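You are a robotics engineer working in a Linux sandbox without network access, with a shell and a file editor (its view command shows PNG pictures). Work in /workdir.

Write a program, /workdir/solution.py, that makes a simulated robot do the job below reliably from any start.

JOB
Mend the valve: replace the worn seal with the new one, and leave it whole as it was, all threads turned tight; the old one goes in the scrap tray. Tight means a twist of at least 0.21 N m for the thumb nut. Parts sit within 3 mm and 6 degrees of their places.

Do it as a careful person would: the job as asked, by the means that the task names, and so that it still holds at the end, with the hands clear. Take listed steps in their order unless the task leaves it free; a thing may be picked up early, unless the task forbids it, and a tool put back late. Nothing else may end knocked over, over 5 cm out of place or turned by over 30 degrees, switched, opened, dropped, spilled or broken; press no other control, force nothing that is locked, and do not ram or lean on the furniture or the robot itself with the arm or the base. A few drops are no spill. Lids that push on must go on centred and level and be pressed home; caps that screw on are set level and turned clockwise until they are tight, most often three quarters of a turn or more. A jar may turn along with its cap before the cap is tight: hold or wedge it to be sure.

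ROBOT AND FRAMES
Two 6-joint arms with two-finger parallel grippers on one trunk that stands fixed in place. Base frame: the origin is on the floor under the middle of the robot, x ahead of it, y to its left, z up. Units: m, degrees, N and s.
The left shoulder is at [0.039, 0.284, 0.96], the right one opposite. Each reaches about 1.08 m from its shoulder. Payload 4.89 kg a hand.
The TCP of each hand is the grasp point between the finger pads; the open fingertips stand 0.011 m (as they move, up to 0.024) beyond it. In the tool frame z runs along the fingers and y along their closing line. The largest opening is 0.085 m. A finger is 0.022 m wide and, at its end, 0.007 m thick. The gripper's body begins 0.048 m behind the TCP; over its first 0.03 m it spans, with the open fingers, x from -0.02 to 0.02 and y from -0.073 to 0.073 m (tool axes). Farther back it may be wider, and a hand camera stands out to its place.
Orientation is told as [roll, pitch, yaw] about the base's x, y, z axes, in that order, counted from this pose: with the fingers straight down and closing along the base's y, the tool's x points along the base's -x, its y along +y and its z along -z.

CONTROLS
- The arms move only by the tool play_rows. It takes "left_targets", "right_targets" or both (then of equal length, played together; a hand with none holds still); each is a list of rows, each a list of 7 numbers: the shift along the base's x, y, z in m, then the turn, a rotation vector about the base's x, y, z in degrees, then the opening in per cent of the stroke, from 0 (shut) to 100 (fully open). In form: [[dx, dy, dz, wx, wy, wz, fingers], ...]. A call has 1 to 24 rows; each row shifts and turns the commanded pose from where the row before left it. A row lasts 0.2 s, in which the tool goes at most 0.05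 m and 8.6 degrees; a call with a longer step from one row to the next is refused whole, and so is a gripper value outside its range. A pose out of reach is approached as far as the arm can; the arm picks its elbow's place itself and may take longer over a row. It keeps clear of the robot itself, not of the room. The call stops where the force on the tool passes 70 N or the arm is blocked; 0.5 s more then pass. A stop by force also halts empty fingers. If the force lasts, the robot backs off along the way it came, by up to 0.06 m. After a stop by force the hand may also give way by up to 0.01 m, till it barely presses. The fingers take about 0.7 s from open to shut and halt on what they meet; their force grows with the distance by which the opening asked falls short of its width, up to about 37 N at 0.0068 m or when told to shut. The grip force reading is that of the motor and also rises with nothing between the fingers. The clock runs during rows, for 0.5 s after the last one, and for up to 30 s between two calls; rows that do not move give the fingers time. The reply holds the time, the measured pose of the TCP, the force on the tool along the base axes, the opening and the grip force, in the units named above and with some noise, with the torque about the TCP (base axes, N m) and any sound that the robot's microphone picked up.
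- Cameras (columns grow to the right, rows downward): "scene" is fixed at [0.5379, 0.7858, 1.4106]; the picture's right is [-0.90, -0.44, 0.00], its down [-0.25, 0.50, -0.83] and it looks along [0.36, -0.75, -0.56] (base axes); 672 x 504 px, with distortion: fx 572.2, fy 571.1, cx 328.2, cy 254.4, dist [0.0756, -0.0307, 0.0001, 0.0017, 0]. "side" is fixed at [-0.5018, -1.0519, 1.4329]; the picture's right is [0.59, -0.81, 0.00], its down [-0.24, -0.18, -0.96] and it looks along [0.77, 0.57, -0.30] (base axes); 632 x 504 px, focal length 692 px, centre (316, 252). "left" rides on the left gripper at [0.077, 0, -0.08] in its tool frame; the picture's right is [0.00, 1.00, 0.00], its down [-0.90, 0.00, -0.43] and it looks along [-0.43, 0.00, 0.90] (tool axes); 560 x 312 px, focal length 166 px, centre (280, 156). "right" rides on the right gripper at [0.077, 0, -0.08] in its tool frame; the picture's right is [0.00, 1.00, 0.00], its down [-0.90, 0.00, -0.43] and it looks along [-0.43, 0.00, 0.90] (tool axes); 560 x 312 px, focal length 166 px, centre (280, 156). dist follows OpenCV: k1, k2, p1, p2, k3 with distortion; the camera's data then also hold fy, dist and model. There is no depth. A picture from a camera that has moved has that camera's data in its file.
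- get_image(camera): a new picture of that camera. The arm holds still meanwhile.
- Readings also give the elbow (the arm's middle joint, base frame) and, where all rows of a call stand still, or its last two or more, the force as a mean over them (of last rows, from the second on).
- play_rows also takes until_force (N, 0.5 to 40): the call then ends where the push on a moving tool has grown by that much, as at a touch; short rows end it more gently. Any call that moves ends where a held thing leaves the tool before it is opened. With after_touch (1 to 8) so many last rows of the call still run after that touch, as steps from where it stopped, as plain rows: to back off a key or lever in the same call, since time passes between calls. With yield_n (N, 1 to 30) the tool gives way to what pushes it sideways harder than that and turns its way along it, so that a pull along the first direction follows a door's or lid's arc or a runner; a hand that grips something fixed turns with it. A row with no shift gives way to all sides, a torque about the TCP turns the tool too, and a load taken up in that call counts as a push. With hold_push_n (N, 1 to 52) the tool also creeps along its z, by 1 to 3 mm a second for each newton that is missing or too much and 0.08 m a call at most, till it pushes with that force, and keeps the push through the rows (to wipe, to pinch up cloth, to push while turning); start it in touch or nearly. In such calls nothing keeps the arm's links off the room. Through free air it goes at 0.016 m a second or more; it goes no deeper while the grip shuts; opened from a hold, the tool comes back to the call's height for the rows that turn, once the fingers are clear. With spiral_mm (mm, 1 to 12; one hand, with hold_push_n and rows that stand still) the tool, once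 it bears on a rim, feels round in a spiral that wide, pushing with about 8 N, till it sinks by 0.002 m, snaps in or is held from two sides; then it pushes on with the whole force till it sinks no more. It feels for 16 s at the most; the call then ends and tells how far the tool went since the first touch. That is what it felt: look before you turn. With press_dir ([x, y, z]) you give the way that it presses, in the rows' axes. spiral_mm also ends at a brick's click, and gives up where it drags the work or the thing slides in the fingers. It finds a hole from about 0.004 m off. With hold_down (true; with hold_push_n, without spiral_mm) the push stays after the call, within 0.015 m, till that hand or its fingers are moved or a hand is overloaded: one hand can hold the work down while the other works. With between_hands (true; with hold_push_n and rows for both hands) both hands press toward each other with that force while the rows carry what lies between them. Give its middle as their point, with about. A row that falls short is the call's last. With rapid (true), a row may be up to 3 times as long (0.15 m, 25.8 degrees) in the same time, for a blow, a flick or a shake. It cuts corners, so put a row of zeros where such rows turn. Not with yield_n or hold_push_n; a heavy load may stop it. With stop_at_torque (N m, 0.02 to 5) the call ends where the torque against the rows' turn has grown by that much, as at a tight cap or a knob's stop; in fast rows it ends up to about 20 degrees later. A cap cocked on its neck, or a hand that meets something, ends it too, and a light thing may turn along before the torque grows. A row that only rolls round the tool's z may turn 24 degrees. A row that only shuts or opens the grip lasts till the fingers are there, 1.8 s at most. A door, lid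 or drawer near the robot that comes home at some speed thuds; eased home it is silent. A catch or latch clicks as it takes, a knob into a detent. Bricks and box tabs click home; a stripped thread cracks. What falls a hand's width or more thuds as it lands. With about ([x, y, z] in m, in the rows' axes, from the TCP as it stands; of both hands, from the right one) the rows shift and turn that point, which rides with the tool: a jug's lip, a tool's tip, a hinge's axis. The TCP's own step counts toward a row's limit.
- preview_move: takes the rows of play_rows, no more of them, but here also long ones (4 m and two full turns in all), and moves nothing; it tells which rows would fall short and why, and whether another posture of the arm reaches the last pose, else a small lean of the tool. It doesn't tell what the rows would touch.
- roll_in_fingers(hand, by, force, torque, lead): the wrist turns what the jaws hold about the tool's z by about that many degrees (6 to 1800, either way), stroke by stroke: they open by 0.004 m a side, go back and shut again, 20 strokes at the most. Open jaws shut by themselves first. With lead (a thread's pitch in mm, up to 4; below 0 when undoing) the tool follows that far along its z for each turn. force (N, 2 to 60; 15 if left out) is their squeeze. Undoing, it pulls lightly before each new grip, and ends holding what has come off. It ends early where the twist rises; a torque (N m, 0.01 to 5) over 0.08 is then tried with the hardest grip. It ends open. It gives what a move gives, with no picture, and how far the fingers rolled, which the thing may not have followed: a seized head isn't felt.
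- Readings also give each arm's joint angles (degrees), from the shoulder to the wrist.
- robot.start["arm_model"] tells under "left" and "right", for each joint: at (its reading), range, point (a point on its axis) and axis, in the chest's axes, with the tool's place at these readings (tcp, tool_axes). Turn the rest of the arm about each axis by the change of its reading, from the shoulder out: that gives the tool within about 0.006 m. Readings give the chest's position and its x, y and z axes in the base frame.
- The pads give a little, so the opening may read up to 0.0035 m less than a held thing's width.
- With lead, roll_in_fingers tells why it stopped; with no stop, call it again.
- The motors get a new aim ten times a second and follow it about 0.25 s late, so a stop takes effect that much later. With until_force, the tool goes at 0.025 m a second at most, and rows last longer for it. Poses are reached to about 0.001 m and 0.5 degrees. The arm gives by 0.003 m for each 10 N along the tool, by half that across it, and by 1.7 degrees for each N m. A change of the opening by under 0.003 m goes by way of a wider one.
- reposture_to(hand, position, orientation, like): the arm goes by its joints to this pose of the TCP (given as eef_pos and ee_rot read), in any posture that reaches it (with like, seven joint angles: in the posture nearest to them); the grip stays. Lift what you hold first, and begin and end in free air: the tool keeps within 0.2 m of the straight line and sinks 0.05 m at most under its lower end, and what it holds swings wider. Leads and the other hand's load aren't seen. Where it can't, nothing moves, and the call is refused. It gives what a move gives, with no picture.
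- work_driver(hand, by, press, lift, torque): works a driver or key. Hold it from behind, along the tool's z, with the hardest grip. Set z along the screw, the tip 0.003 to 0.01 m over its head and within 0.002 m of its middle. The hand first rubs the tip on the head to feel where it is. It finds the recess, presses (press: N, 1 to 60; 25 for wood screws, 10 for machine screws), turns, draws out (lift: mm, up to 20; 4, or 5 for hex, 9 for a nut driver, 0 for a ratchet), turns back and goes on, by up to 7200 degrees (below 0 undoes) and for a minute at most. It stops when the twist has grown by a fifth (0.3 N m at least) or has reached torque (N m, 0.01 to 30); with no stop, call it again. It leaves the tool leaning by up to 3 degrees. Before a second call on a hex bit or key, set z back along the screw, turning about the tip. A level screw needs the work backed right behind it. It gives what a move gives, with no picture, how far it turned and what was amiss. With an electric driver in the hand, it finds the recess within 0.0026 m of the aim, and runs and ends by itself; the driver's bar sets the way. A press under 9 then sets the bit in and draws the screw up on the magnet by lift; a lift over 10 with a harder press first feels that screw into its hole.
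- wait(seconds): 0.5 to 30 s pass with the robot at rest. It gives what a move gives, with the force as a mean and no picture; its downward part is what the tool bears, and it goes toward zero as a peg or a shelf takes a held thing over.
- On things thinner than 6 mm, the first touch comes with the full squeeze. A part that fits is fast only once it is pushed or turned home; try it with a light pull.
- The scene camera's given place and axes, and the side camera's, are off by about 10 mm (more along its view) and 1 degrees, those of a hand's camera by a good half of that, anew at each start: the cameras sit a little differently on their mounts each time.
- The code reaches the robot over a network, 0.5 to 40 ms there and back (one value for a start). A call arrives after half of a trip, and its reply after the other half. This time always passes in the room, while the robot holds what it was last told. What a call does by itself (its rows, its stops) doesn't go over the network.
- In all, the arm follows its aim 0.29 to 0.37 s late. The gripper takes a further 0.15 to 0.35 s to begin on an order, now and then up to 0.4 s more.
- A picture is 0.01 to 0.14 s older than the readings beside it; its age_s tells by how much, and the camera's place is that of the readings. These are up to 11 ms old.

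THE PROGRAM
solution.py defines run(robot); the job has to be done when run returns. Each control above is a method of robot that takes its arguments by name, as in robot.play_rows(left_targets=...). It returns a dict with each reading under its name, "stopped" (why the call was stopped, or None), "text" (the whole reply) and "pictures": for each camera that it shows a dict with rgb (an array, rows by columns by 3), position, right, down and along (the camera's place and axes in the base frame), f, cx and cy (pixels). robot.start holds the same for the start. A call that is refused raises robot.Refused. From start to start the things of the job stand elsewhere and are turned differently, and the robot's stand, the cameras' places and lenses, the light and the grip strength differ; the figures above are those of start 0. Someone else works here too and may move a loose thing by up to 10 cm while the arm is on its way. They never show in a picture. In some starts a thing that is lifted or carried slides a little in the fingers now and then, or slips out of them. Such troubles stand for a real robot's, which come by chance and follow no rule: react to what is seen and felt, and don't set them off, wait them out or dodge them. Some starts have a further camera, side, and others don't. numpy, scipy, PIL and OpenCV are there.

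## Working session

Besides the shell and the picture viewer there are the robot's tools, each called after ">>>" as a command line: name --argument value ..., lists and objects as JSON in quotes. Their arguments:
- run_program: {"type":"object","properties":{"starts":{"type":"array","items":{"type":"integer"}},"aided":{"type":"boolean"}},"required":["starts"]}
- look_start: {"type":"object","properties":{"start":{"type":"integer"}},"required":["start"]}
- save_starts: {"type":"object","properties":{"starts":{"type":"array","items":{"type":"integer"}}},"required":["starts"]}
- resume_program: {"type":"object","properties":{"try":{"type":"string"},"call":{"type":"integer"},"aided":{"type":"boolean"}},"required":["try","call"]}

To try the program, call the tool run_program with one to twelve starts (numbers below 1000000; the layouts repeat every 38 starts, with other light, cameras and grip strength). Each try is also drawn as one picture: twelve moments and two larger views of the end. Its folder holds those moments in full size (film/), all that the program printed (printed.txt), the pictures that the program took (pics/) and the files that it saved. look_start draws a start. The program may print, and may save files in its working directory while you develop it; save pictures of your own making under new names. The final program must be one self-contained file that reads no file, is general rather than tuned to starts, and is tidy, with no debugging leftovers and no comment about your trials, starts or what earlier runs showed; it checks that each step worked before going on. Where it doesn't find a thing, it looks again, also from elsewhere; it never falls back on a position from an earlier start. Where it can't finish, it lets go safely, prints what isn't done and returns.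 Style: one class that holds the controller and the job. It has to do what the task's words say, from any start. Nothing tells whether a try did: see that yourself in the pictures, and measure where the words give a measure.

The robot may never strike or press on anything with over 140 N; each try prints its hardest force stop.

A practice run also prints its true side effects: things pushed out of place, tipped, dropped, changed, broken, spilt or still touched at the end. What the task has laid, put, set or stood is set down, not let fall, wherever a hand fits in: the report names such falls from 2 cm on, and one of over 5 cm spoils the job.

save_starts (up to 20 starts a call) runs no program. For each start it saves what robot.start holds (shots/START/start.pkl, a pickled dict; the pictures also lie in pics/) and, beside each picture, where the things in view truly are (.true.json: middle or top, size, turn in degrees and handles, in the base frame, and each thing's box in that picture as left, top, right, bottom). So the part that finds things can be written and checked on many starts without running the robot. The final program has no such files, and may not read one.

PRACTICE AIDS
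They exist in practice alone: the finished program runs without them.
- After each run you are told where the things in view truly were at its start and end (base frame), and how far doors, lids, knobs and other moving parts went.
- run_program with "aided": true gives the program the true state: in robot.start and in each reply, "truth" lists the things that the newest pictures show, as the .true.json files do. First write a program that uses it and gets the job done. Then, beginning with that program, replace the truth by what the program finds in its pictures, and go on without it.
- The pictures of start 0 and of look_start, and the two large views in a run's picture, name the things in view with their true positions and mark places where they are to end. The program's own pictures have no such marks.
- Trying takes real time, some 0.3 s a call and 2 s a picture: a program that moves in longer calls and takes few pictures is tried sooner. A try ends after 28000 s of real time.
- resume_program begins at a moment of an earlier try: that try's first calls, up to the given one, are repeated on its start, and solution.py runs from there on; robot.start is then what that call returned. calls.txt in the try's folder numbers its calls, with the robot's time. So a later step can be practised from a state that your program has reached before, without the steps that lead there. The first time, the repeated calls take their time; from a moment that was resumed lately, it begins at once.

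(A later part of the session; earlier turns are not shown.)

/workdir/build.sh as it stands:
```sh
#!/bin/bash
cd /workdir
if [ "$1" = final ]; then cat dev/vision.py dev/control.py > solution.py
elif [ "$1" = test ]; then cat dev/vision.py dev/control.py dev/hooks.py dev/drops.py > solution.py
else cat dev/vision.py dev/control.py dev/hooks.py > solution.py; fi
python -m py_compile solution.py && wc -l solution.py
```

```bash
cd /workdir && for s in 8; do echo == $s; grep -E "note|PRINT|OTHER|NO |DROP|RESULT|measure" runs/017_start$s/log.txt | cut -c1-170 | head -90; done
```

```text
== 8
   62.4   note handle   [ 0.5  0.6 33.3  0.  -2.   0.3] truth yaw 0 tilt 2 err [-0.3  0.3 -1.5] snap
   75.8  DROP handle tip [   7.3 -319.3  -33.3  -49.3   -8.    16.2]
   96.3     note handle   [  -6.2 -323.5  -85.3   89.8   11.1   17.8] truth centre [ -28.2 -343.6  -86.2] yaw 108 tilt 90 snap
   96.3    plan handle  OTHER grasp [ -35.9 -349.7  -66.3    0.7   -4.3   18.4] end [ -20.  -280.   -93.1   29.3    7.9   29.3] hand [ -55.8 -287.9  -68.9  -58.6  -15.7  
  103.8    note handle   [  -6.3 -323.6  -85.3   89.8   10.4   17.1] truth centre [ -28.2 -343.6  -86.2] yaw 108 tilt 90 snap
  116.5  PRINT Trouble: the handle is not seen in the fingers.
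  144.1     note handle   [ -27.2 -278.7  -98.5    1.5   -6.2   28.1] truth yaw 28 tilt 6 err [-0.2 -1.1 -0.4] snap
  151.8    note handle   [ -27.4 -278.4  -98.5    1.6   -6.2   29.2] truth yaw 28 tilt 6 err [-0.5 -0.7 -0.4] snap
  166.1    measure_hold handle held [  0.5   0.1 -24.9  -0.    1.1   0. ] [(0.71, 0.98), 1] truth yaw 0 tilt 2 err [-0.5  0.1 -1. ]
  178.6   note handle   [ 1.1  0.  33.3 -0.  -2.  -0.2] truth yaw 0 tilt 2 err [-0.7 -0.4 -1.5] snap
  178.6  RESULT handle tip True
  179.6   note handle   [ 0.4  0.2 33.3 -0.  -2.  -0.2] truth yaw 0 tilt 2 err [-1.3 -0.2 -1.5] snap
  193.2  DROP handle near [  -4.5 -139.7   69.9    0.1   -2.1    0.2]
  211.2     note handle   [  22.7 -175.2  -97.7    4.4    2.4 -108.6] truth yaw -109 tilt 3 err [ 0.4  2.  -2. ] FREE
  218.8    note handle   [  22.8 -174.8  -98.8    4.5    2.3 -109.3] truth yaw -109 tilt 3 err [ 0.5  2.4 -3.1] FREE
  233.4    measure_hold handle held [  0.1   0.1 -26.3  -0.3  -1.5  -0.3] [(0.77, 0.98), 1] truth yaw 0 tilt 3 err [-0.4 -0.2 -0.8]
  243.9   note handle   [ 0.2 -0.4 33.3 -0.  -2.  -0.3] truth yaw 0 tilt 2 err [-0.6  0.3 -1.5] snap
  243.9  RESULT handle near True
  245.9   note handle   [-1.7  0.2 33.3  0.  -2.   0.1] truth yaw 0 tilt 2 err [-2.5  0.8 -1.5] snap
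  258.3  DROP handle tip [   1.1 -280.2  -15.2   45.2    0.4    0.7]
  279.9     note handle   [   3.9 -235.3  -73.1  168.9   57.9    9.6] truth centre [ -17.2 -251.6  -86.2] yaw 217 tilt 178 FREE
  279.9    plan handle  OTHER grasp [ -24.3 -256.8  -70.2   -1.2   -6.2   37.8] end [ -20.  -280.   -75.3 -120.    -0.    -0. ] hand [ -55.  -285.4  -72.2   60.     0.   
  287.6    note handle   [   4.5 -234.2  -74.8  169.    58.     9.5] truth centre [ -17.2 -251.6  -86.2] yaw 217 tilt 178 FREE
  301.2    measure_hold handle held [  36.6   -0.2  -14.2 -179.1   -0.1   17.2] [(0.56, -1), (0.54, 1.0), (0.49, -1), (0.49, -1), 19] truth centre [ -50.2 -273.6  -38.2] 
  356.2     note handle   [ -22.5 -269.8  -74.1  179.1  -16.6    2.3] truth centre [ -49.2 -264.6  -86.2] yaw 169 tilt 178 snap
  356.2    plan handle  OTHER grasp [ -57.1 -263.3  -68.8   -0.1   -1.5  -10.6] end [ -20.  -280.   -75.3 -120.    -0.    -0. ] hand [ -55.  -285.4  -72.2   60.     0.   
  362.9    note handle   [ -21.5 -269.8  -74.1  179.   -17.6    2.3] truth centre [ -49.2 -264.6  -86.2] yaw 169 tilt 178 snap
  375.9    measure_hold handle held [  39.7   -0.1  -18.4 -179.1   -0.1   17.6] [(0.54, 1.0), (0.53, -1), (0.53, -1), (0.52, -1), 19] truth centre [ -48.2 -269.6  -41.2] 
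  402.2     note handle   [ -20.3 -269.8  -98.5   -0.7   -6.3  -12.5] truth centre [ -49.2 -263.6  -86.2] yaw 168 tilt 178 snap
  409.0    note handle   [ -20.1 -269.9  -98.5   -0.7   -6.3  -12.6] truth centre [ -49.2 -263.6  -86.2] yaw 168 tilt 178 snap
  423.8    measure_hold handle held [  0.4  -0.  -23.8  -0.1  -2.9  -0. ] [(0.56, -1), (0.56, -1), (0.56, -1), (0.55, 0.91), 19] truth centre [-29.2   0.4  80.8] yaw 180 
  446.1    measure_hold handle held [ -0.5  -0.  -27.1  -0.1   2.4  -0. ] [(0.62, 0.94), (0.58, 0.94), (0.58, -1), (0.58, -1), 19] truth centre [-29.2  -1.6  78.8] yaw 18
  471.1    measure_hold handle held [ -0.6   0.  -25.7  -0.2   0.7  -0. ] [(0.61, 0.94), (0.61, -1), (0.57, -1), (0.57, -1), 19] truth centre [-29.2  -0.6  80.8] yaw 180 
  493.6  PRINT Trouble: the handle does not go into its place.
  521.8     note handle   [ -24.  -281.5  -74.1  180.    -0.4    2.4] truth centre [ -51.2 -280.6  -86.2] yaw 179 tilt 178 snap
  521.8    plan handle  OTHER grasp [ -59.2 -281.3  -68.8   -0.    -1.5   -0.3] end [ -20.  -280.   -75.3 -120.    -0.    -0. ] hand [ -55.  -285.4  -72.2   60.     0.   
  528.7    note handle   [ -23.4 -281.5  -74.1  180.    -0.1    2.4] truth centre [ -51.2 -280.6  -86.2] yaw 179 tilt 178 snap
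  542.1    measure_hold handle held [ 37.5  -0.2 -20.  178.9  -0.  -20. ] [(0.55, -1), (0.54, 1.0), (0.51, -1), (0.5, -1), 19] truth centre [ -45.2 -270.6  -41.2] yaw 180
  568.2     note handle   [ -18.9 -277.1  -98.5   -1.    -6.2  -18.1] truth centre [ -47.2 -267.6  -86.2] yaw 162 tilt 178 snap
  572.3    note handle   [ -19.  -276.6  -98.5   -1.    -6.3  -17.5] truth centre [ -47.2 -267.6  -86.2] yaw 162 tilt 178 snap
  588.3    measure_hold handle held [  1.1   0.2 -29.4  -0.2   3.1  -0. ] [(0.61, 0.96), (0.56, -1), (0.56, -1), (0.55, 0.94), 19] truth centre [-28.2  -0.6  79.8] yaw 18
  614.0    measure_hold handle held [  0.4   0.1 -26.9  -0.3   1.   -0. ] [(0.59, 0.94), (0.59, -1), (0.58, -1), (0.56, -1), 19] truth centre [-31.2   0.4  81.8] yaw 180 
  638.9    measure_hold handle held [  0.4   0.  -30.6  -0.4   5.7  -0. ] [(0.56, 0.98), (0.56, -1), (0.54, -1), (0.53, -1), 19] truth centre [-30.2  -0.6  80.8] yaw 180 
  663.0  PRINT Trouble: the handle does not go into its place.
  691.7     note handle   [ -21.3 -281.6  -98.5    0.    -6.3    0.1] truth centre [ -51.2 -281.6  -86.2] yaw 180 tilt 178 snap
  698.7    note handle   [ -21.4 -281.3  -98.5    0.1   -6.3    1.2] truth centre [ -51.2 -281.6  -86.2] yaw 180 tilt 178 snap
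  713.3    measure_hold handle held [  2.2   0.4 -28.4  -0.1   0.7  -0.1] [(0.63, 0.94), (0.63, -1), (0.57, 0.91), (0.57, -1), 19] truth centre [-28.2  -0.6  80.8] yaw 18
  737.3    measure_hold handle held [  0.6   0.2 -26.7  -0.2   1.4  -0.1] [(0.6, 0.94), (0.6, -1), (0.58, -1), (0.57, -1), 19] truth centre [-30.2  -0.6  81.8] yaw 180 ti
  761.0    measure_hold handle held [  0.2   0.1 -25.5  -0.4   0.5  -0.1] [(0.62, 0.94), (0.62, -1), (0.6, -1), (0.59, -1), 19] truth centre [-29.2   0.4  80.8] yaw 180 t
  782.6  PRINT Trouble: the handle does not go into its place.
  811.0     note handle   [ -22.6 -281.   -74.1 -180.    -0.6   -2.4] truth centre [ -50.2 -280.6  -86.2] yaw 180 tilt 178 snap
  811.0    plan handle  OTHER grasp [ -57.7 -281.3  -68.8    0.    -1.5    0.4] end [ -20.  -280.   -75.3 -120.    -0.    -0. ] hand [ -55.  -285.4  -72.2   60.     0.   
  817.7    note handle   [ -22.5 -280.2  -74.1 -180.    -1.9   -2.4] truth centre [ -50.2 -280.6  -86.2] yaw 180 tilt 178 snap
  831.4    measure_hold handle held [  36.5   -0.1  -16.  -179.2   -0.    16.3] [(0.61, -1), (0.6, 1.0), (0.6, -1), (0.52, -1), 19] truth centre [ -48.2 -271.6  -43.2] ya
  857.4     note handle   [ -20.1 -271.4  -74.1  178.   -25.4    2.3] truth centre [ -47.2 -263.6  -86.2] yaw 164 tilt 178 snap
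  857.4    plan handle  OTHER grasp [ -53.9 -261.6  -68.8   -0.2   -1.5  -16.3] end [ -20.  -280.   -75.3 -120.    -0.    -0. ] hand [ -55.  -285.4  -72.2   60.     0.   
  861.1    note handle   [ -20.2 -271.7  -74.1  178.3  -23.4    2.3] truth centre [ -47.2 -263.6  -86.2] yaw 164 tilt 178 snap
  874.0    measure_hold handle held [  38.6   -0.1  -17.  -179.     0.    18.3] [(0.54, 1.0), (0.54, -1), (0.51, -1), (0.5, 1.0), 19] truth centre [ -50.2 -270.6  -40.2] 
  900.3     note handle   [ -22.4 -272.6  -74.1  177.6  -28.     2.3] truth centre [ -48.2 -264.6  -86.2] yaw 163 tilt 178 snap
  900.3    plan handle  OTHER grasp [ -55.9 -261.8  -68.8   -0.2   -1.5  -17.9] end [ -20.  -280.   -75.3 -120.    -0.    -0. ] hand [ -55.  -285.4  -72.2   60.     0.   
  906.5    note handle   [ -21.  -272.8  -74.1  177.7  -27.2    2.3] truth centre [ -48.2 -264.6  -86.2] yaw 163 tilt 178 snap
  919.5    measure_hold handle held [  37.2   -0.   -12.6 -179.6   -0.1   12.3] [(0.54, -1), (0.53, 1.0), (0.52, -1), (0.51, -1), 19] truth centre [ -49.2 -269.6  -40.2] 
  945.1     note handle   [ -19.  -264.9  -98.5   -0.5   -6.3   -9.6] truth centre [ -48.2 -259.6  -86.2] yaw 171 tilt 178 snap
  951.6    note handle   [ -19.  -264.6  -98.5   -0.5   -6.3   -8.8] truth centre [ -48.2 -259.6  -86.2] yaw 171 tilt 178 snap
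  967.4    measure_hold handle held [ -8.1   0.1 -34.4  -0.1   8.6  -0.1] [(0.61, -1), (0.6, 1.0), (0.56, 0.94), (0.56, -1), 19] truth centre [-28.2  -0.6  79.8] yaw 180 
  994.0    measure_hold handle held [-12.6   0.1 -34.6  -0.1   9.7  -0.1] [(0.64, -1), (0.63, 0.94), (0.58, -1), (0.57, -1), 19] truth centre [-24.2  -0.6  85.8] yaw 180 
 1021.2    measure_hold handle held [-16.2  -0.  -36.9  -0.1  11.3  -0.1] [(0.55, -1), (0.53, 0.91), (0.53, -1), (0.52, -1), 19] truth centre [-20.2  -0.6  85.8] yaw 180 
 1047.1  PRINT Trouble: the handle does not go into its place.
 1075.2     note handle   [  -6.5 -281.1  -98.5    0.    -6.3    0.2] truth centre [ -36.2 -281.6  -86.2] yaw 180 tilt 178 snap
 1081.8    note handle   [  -6.8 -281.4  -98.5   -0.    -6.3   -0.2] truth centre [ -36.2 -281.6  -86.2] yaw 180 tilt 178 snap
 1097.1    measure_hold handle held [  0.9   0.  -30.3   0.1   5.6   0.1] [(0.62, 0.98), (0.6, -1), (0.6, -1), (0.59, -1), 19] truth centre [-28.2   0.4  80.8] yaw 180 ti
 1121.1    measure_hold handle held [  1.6  -0.  -28.7   0.    2.7   0.1] [(0.6, 1.0), (0.6, -1), (0.6, -1), (0.57, -1), 19] truth centre [-30.2  -0.6  82.8] yaw 180 tilt
 1145.1    measure_hold handle held [  2.3   0.1 -31.4   0.    4.8   0.1] [(0.59, 0.98), (0.57, -1), (0.56, 0.94), (0.56, -1), 19] truth centre [-31.2   0.4  81.8] yaw 18
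 1168.8  PRINT Trouble: the handle does not go into its place.
 1196.5     note handle   [ -22.2 -280.1  -98.5    0.    -6.3    0. ] truth centre [ -51.2 -279.6  -86.2] yaw 180 tilt 178 snap
 1203.3    note handle   [ -21.8 -280.2  -98.5   -0.    -6.3   -0.1] truth centre [ -51.2 -279.6  -86.2] yaw 180 tilt 178 snap
 1216.8    measure_hold handle held [  1.7   0.2 -29.8  -0.1   3.6  -0. ] [(0.64, 0.96), (0.62, -1), (0.61, -1), (0.6, 0.94), 19] truth centre [-28.2   0.4  80.8] yaw 180
 1240.6    measure_hold handle held [  1.8   0.2 -28.3  -0.2   1.7   0. ] [(0.63, 0.97), (0.63, -1), (0.63, -1), (0.63, -1), 19] truth centre [-31.2  -1.6  82.8] yaw 180 
 1264.3    measure_hold handle held [  0.3   0.2 -26.3  -0.3   1.2   0.1] [(0.6, 0.94), (0.6, -1), (0.59, -1), (0.58, -1), 19] truth centre [-31.2  -0.6  81.8] yaw 180 ti
 1286.4  PRINT Trouble: the handle does not go into its place.
 1286.4  RESULT handle tip False
 1286.4  PRINT time 1286.4 pictures 125
```

```bash
cd /workdir && cat dev/pv.py dev/lg.sh; grep -nE "LOOK|recognise|> search|> inspect|DROP|measure" runs/017_start9/log.txt | cut -c1-200 | tail -42
```

```text
import sys,pickle
sys.path.insert(0,'/workdir/dev')
exec(open('/workdir/dev/vt.py').read())
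def load(run,n):
    p,cam,hand,op,truth,valve=pickle.load(open(f'/workdir/runs/{run}/v{n:03d}.pkl','rb'))
    p=dict(p,rgb=cv2.imdecode(p['rgb'],1))
    v=make_view(p,cam,hand,op); v.update(rgb=p['rgb'],truth=truth,valve=valve,opening=op)
    return v
def show(items,cols=2,sc=1.6,g=.75,out='/workdir/v1.png'):
    ims=[]
    for run,n in items:
        im=cv2.resize(((load(run,n)['rgb']/255.)**g*255).astype('uint8'),None,fx=sc,fy=sc,interpolation=cv2.INTER_CUBIC)
        cv2.putText(im,f'{run} {n}',(4,14),0,0.5,(0,255,0),1); ims.append(im)
    sheet(ims,cols,(ims[0].shape[1],ims[0].shape[0]),out)
if __name__=='__main__':
    run=sys.argv[1]; show([(run,int(n)) for n in sys.argv[2:]])
#!/bin/bash
# lg.sh run t0 t1
awk -v a=$2 -v b=$3 '$1>=a && $1<=b' /workdir/runs/$1*/log.txt | sed -E "s/  +/ /g; s/stopped in row ([0-9]+) \((right|left) hand\)/row \1/; s/'until_force'/uf/; s/the force on the tool changed by as much as asked.*/FORCE/; s/\[ /[/g; s/, /,/g" | cut -c1-${4:-200}
47:   59.5   recognise yellow [ 287.  -329.  -100.3    0.1    1.2    1.3] {0: (0.78, 1.0)} n5 0.1s
54:   63.9    LOOK 14
55:   63.9    recognise grey [ 0.1 -0.1 33.5 -0.1 -1.9  0.4] {0: (0.67, 1.0)} n1 0.0s
67:   77.6     LOOK 15
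68:   77.6    measure_hold handle held [  0.1  -0.4 -25.8  -0.    1.7  -0.2] [(0.77, 0.98), 1] truth yaw 0 tilt 7 err [-0.8 -0.2 -2.2]
74:   84.3   LOOK 16
75:   84.3   recognise grey [ -20.7 -281.   -96.     0.3   -6.1    0.7] {0: (0.66, 0.98)} n1 0.0s
82:   87.8    LOOK 17
83:   87.8    recognise yellow [  0.1 -80.4   9.1   0.    0.   -0. ] {0: (0.89, 0.9)} n1 0.0s
135:  190.1     LOOK 18
136:  190.1    measure_hold right nut held [  0.7  -0.4 -27.6   0.1  -1.6   0. ] [(0.88, 0.95), 1] truth yaw -148 tilt 0 err [ 0.4 -0.1  0.5]
142:  196.8   LOOK 19
143:  196.8   recognise yellow [  39.2 -220.   -99.2   -0.1   -0.1    0.1] {0: (0.71, 0.98)} n1 0.0s
149:  198.8   LOOK 20
150:  198.8   recognise yellow [  39.1 -220.1  -99.5   -0.    -0.1   -0. ] {0: (0.7, 0.98)} n1 0.0s
154:  203.3   LOOK 21
155:  203.3   recognise yellow [  38.4 -220.3  -98.6    0.    -0.1   -0. ] {0: (0.81, 0.94)} n1 0.0s
161:  213.6  DROP right nut tip [  -7.1 -278.6  -39.1   33.3   48.   -64. ]
164:  216.9  > search right nut
168:  223.4   LOOK 22
169:  223.4   recognise yellow [ 253.9 -247.6  -86.4   71.5  -71.3   68. ] {1: (0.84, 0.99), 0: (0.64, 0.79), 2: (0.53, 0.74)} n84 1.4s
170:  223.4   > inspect right nut 
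172:  228.1    LOOK 23
174:  231.6    LOOK 24
175:  231.6    recognise yellow [ 237.3 -271.8  -86.9  -76.   -71.7  -69.1] {1: (0.63, 0.91), 2: (0.5, 0.59), 0: (0.49, 0.9)} n43 1.3s
191:  242.6   LOOK 25
192:  242.6   recognise yellow None {1: (0.41, 1.0)} n1 0.0s
193:  242.6   > search right nut
198:  250.5    LOOK 26
199:  250.5    recognise yellow [  46.  -289.7  -86.9  -27.6  -95.9  -23.8] {1: (0.79, 0.89), 0: (0.64, 0.63), 2: (0.58, 0.68)} n84 1.5s
200:  250.5    > inspect right nut 
203:  255.5     LOOK 27
207:  260.7     LOOK 28
208:  260.7     recognise yellow [  44.3 -289.4  -84.6  -26.9  -86.3  -27.2] {1: (0.66, 0.74), 0: (0.47, 0.61), 2: (0.45, 0.55)} n29 0.9s
215:  267.8   LOOK 29
216:  267.8   recognise yellow [  44.1 -289.4  -85.2  -28.2  -86.   -28.5] {1: (0.57, 0.77)} n1 0.0s
220:  272.4   LOOK 30
221:  272.4   recognise yellow [  46.1 -291.9  -87.3  -27.8  -87.   -27.8] {1: (0.57, 0.63)} n1 0.0s
228:  283.0    LOOK 31
229:  283.0   measure_hold right nut held [ 16.9  -0.4 -27.3  -0.  -66.7   0. ] [(0.68, 0.97), (0.62, 0.94), (0.61, -1), (0.57, -1), 17] truth centre [  40.7 -218.8  -46.6] yaw 157 tilt 180
235:  290.4  LOOK 32
236:  290.4  recognise yellow [  39.9 -220.9 -106.     0.2   -0.2  -89.7] {0: (0.75, 0.95)} n1 0.0s
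```

```bash
cd /workdir && grep -nE "LOOK|recognise|> search|> inspect|DROP|measure|RESULT|note" runs/017_start5/log.txt | cut -c1-200 | awk '/DROP/{f=1} f' | head -70
```

```text
258:  362.1  DROP cover near [   3.1 -159.9   68.7   -0.3    0.2    0. ]
262:  365.4   > search cover
265:  368.0    LOOK 24
266:  368.0    recognise blue [  96.5 -143.6  -90.4    3.5    6.5  -77.1] {0: (0.78, 0.88)} n38 1.0s
267:  368.0    > inspect cover 
270:  373.3     LOOK 25
275:  380.0     LOOK 26
276:  380.0     recognise blue [  97.  -143.6  -91.7    3.4    6.6  -77.2] {0: (0.74, 0.85)} n4 0.2s
277:  380.0     note cover   [  97.  -143.6  -91.7    3.4    6.6  -77.2] truth yaw -77 tilt 7 err [-1.8  1.3 11. ] FREE
284:  387.3    LOOK 27
285:  387.3    recognise blue [  97.5 -143.   -90.5    3.     6.6  -77.3] {0: (0.81, 0.88)} n1 0.0s
286:  387.3    note cover   [  97.5 -143.   -90.5    3.     6.6  -77.3] truth yaw -77 tilt 7 err [-1.3  1.9 12.1] FREE
290:  392.8    LOOK 28
291:  392.8    recognise blue [  97.7 -143.2  -90.7    2.9    6.6  -77.4] {0: (0.7, 0.82)} n1 0.0s
300:  403.5     LOOK 29
301:  403.5    measure_hold cover held [  0.1  -0.1 -35.4  -0.3  -0.2   0.4] [(0.68, 0.81), 1] truth yaw 1 tilt 1 err [-0.5 -0.2  2.2]
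318:  423.0   LOOK 30
319:  423.0   recognise blue [ 0.4  0.5  0.1  0.  -0.5  0.1] {0: (0.78, 0.8)} n1 0.0s
320:  423.0   note cover   [0.4 0.5 0.  0.  0.  0.1] truth yaw -0 tilt 0 err [ 0.4  0.3 -0.4] snap
321:  423.0  RESULT cover near True
325:  424.1   LOOK 31
326:  424.1   recognise blue [ 0.3  0.3  0.2  0.1 -0.5  0.2] {0: (0.78, 0.8)} n1 0.0s
327:  424.1   note cover   [0.3 0.3 0.  0.  0.  0.1] truth yaw -0 tilt 0 err [ 0.4  0.1 -0.4] snap
337:  438.5  DROP cover near [  3.1 -40.   68.9  -0.   -0.3  -0.4]
341:  441.8   > search cover
344:  444.1    LOOK 32
345:  444.1    recognise blue [ 106.6 -142.4  -91.5    5.     2.7  -26.7] {0: (0.71, 0.88)} n39 0.8s
346:  444.1    > inspect cover 
349:  449.2     LOOK 33
353:  455.1     LOOK 34
354:  455.1     recognise blue [ 106.5 -142.9  -92.1    5.7    3.3  -25.9] {0: (0.72, 0.89)} n4 0.2s
355:  455.1     note cover   [ 106.5 -142.9  -92.1    5.7    3.3  -25.9] truth yaw -27 tilt 7 err [-1.3  1.  12.6] FREE
362:  461.0    LOOK 35
363:  461.0    recognise blue [ 106.3 -141.9  -90.5    5.6    3.5  -26.2] {0: (0.79, 0.89)} n1 0.0s
364:  461.0    note cover   [ 106.3 -141.9  -90.5    5.6    3.5  -26.2] truth yaw -27 tilt 7 err [-1.5  1.9 14.1] FREE
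367:  465.8    LOOK 36
368:  465.8    recognise blue [ 106.4 -142.4  -91.2    5.5    3.6  -26.3] {0: (0.75, 0.85)} n1 0.0s
376:  474.0     LOOK 37
377:  474.0    measure_hold cover held [  1.4  -0.1 -35.9  -0.2  -0.5  -0.1] [(0.67, 0.84), 1] truth yaw -0 tilt 1 err [-0.1  0.2  1.9]
394:  493.1   LOOK 38
395:  493.1   recognise blue [ 0.   1.2  0.5  0.2 -0.5 -0. ] {0: (0.76, 0.8)} n1 0.0s
396:  493.1   note cover   [ 0.1  1.2  0.   0.   0.  -0.2] truth yaw -0 tilt 0 err [-0.8 -0.1 -0.4] snap
397:  493.1  RESULT cover near True
401:  494.2   LOOK 39
402:  494.2   recognise blue [ 0.3  1.2  0.5  0.1 -0.4 -0.2] {0: (0.79, 0.8)} n1 0.0s
403:  494.2   note cover   [ 0.3  1.2  0.   0.   0.  -0.1] truth yaw -0 tilt 0 err [-0.6 -0.1 -0.4] snap
413:  509.2  DROP cover near [  -4.7 -122.3   69.5    0.1   -0.2   -0.3]
417:  512.5   > search cover
420:  514.9    LOOK 40
421:  514.9    recognise blue [-127.8 -118.3  -79.5    0.6   -1.7   30.9] {0: (0.57, 0.97)} n40 0.9s
422:  514.9    > inspect cover 
425:  519.4     LOOK 41
429:  524.4     LOOK 42
430:  524.4     recognise blue None {0: (0.57, 0.92)} n4 0.2s
434:  528.6    LOOK 43
435:  528.6    recognise blue [-127.5 -117.4  -79.8   -2.6   -7.4   31. ] {0: (0.64, 0.95)} n41 1.1s
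436:  528.6    > inspect cover 
439:  533.5     LOOK 44
444:  539.5     LOOK 45
445:  539.5     recognise blue None {0: (0.57, 0.92)} n4 0.2s
449:  543.7    LOOK 46
450:  543.7    recognise blue [-127.3 -118.3  -82.2   -3.    -0.1   31.6] {0: (0.52, 0.96)} n41 1.0s
451:  543.7    > inspect cover 
454:  548.3     LOOK 47
459:  554.4     LOOK 48
460:  554.4     recognise blue None {0: (0.58, 0.92)} n4 0.2s
464:  558.5    LOOK 49
465:  558.5    recognise blue [-127.4 -117.   -83.9    3.4   -3.2   31.1] {0: (0.52, 0.98)} n41 0.9s
466:  558.5    > inspect cover 
469:  563.3     LOOK 50
```

```bash
cd /workdir && python dev/pv.py 017_start5 40 41 42 25 && cp v1.png v2.png && python dev/pv.py 017_start9 22 23 24 27 28 31
```

```text
(no output)
```

View /workdir/v2.png

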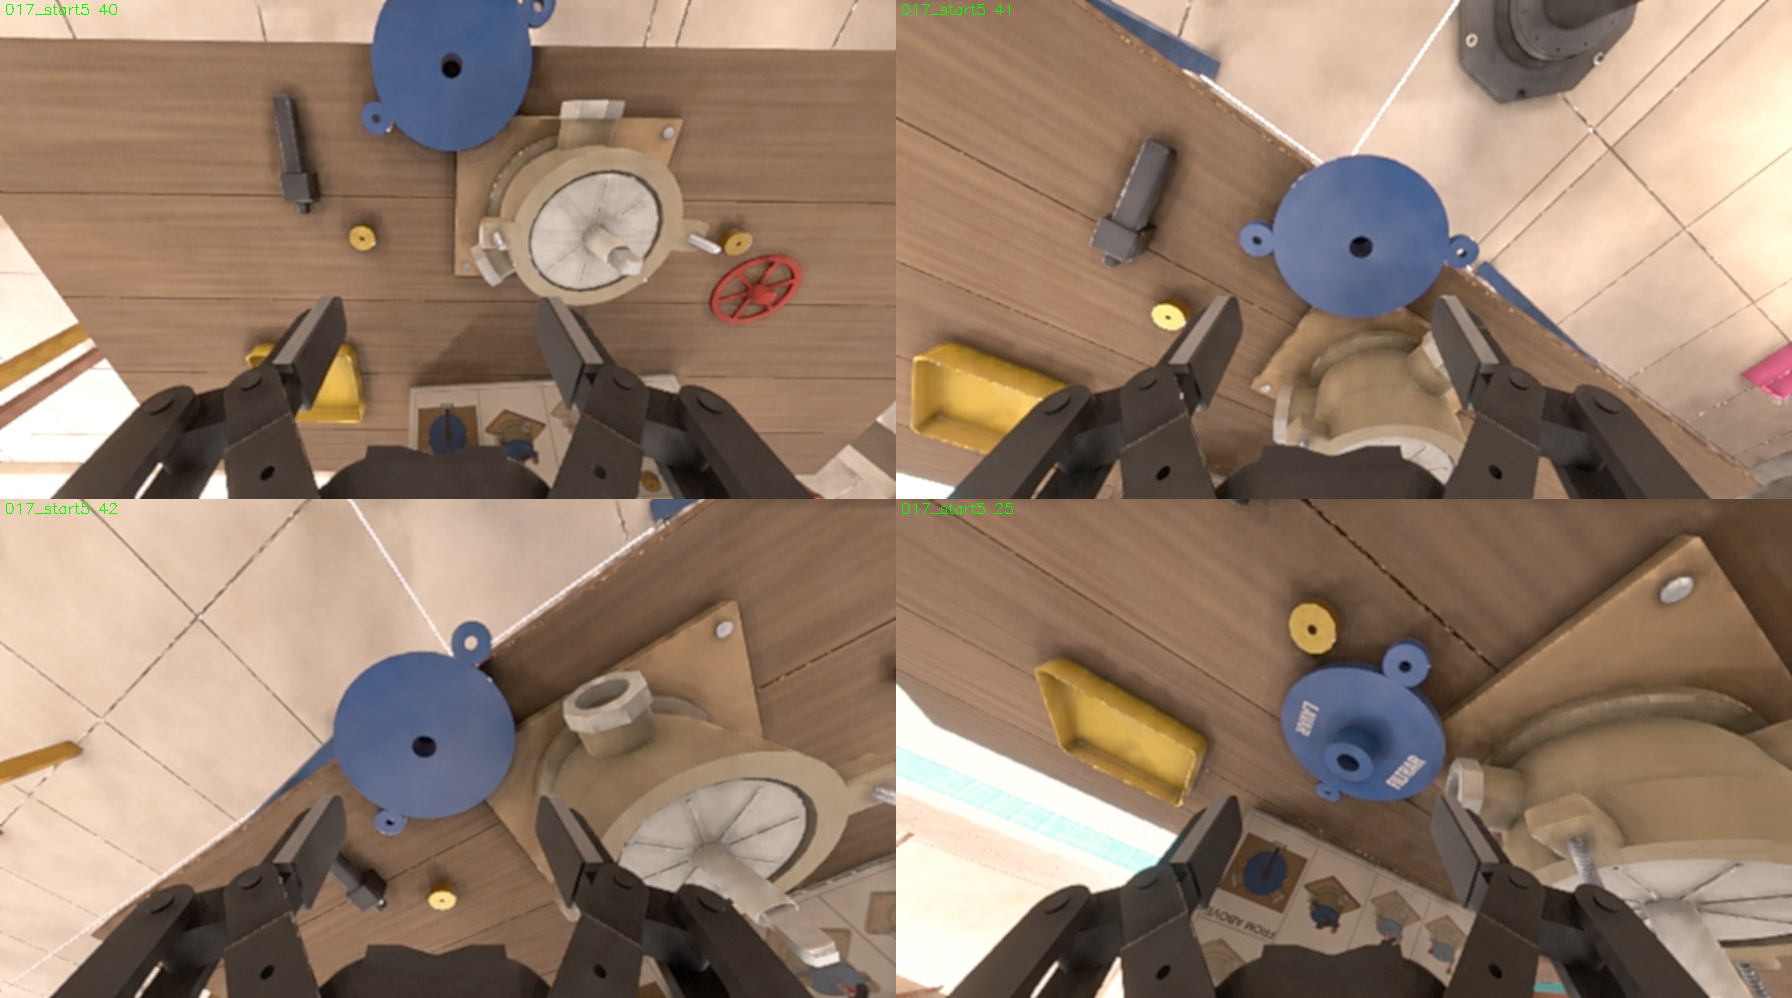

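View /workdir/v1.png

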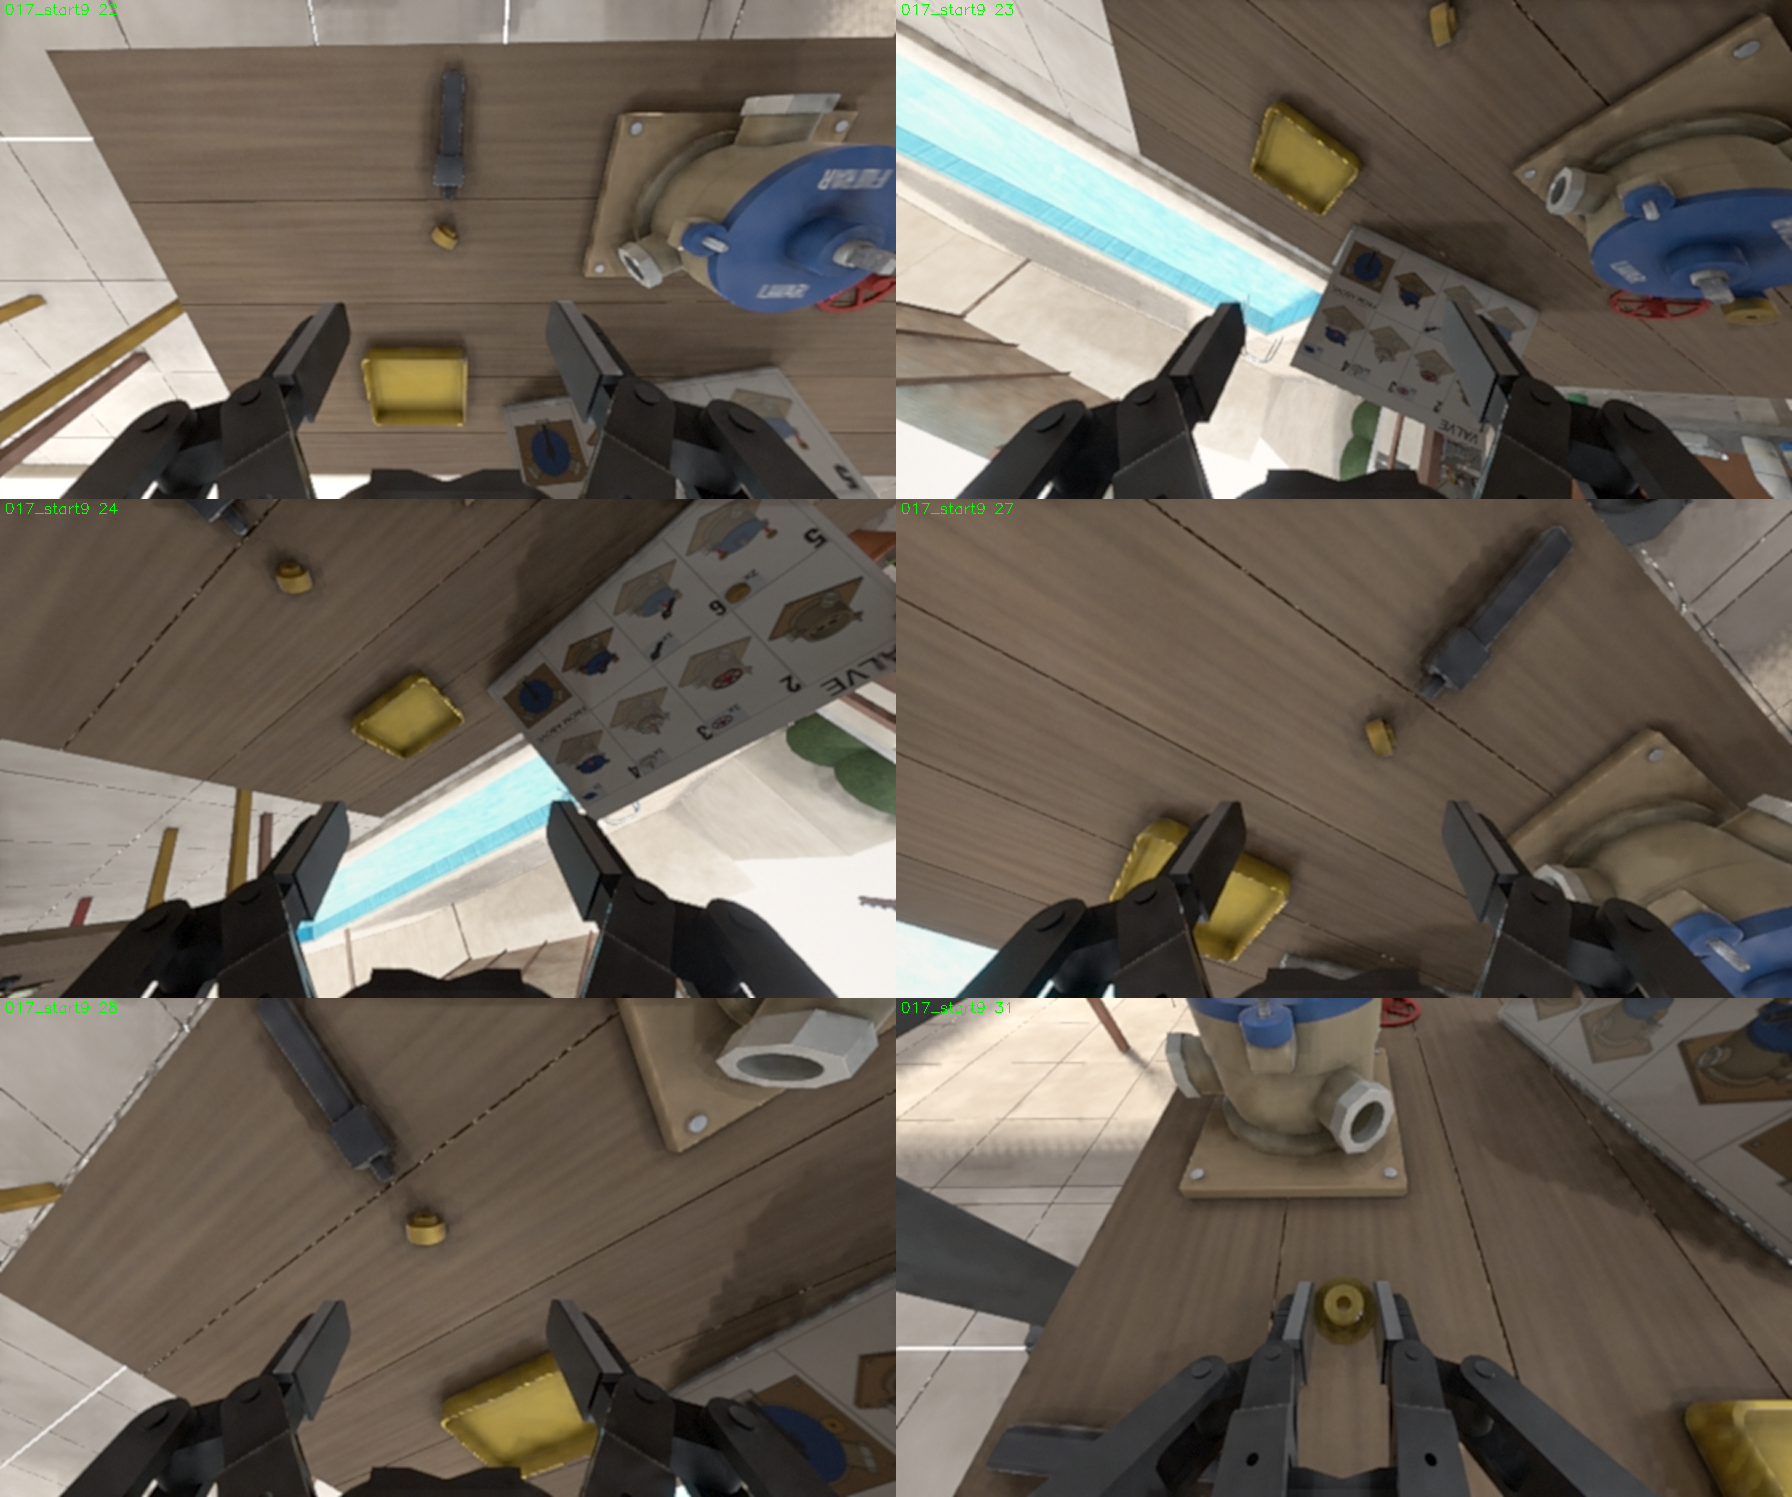

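```bash
cd /workdir
./build.sh
```

```text
1272 solution.py
```

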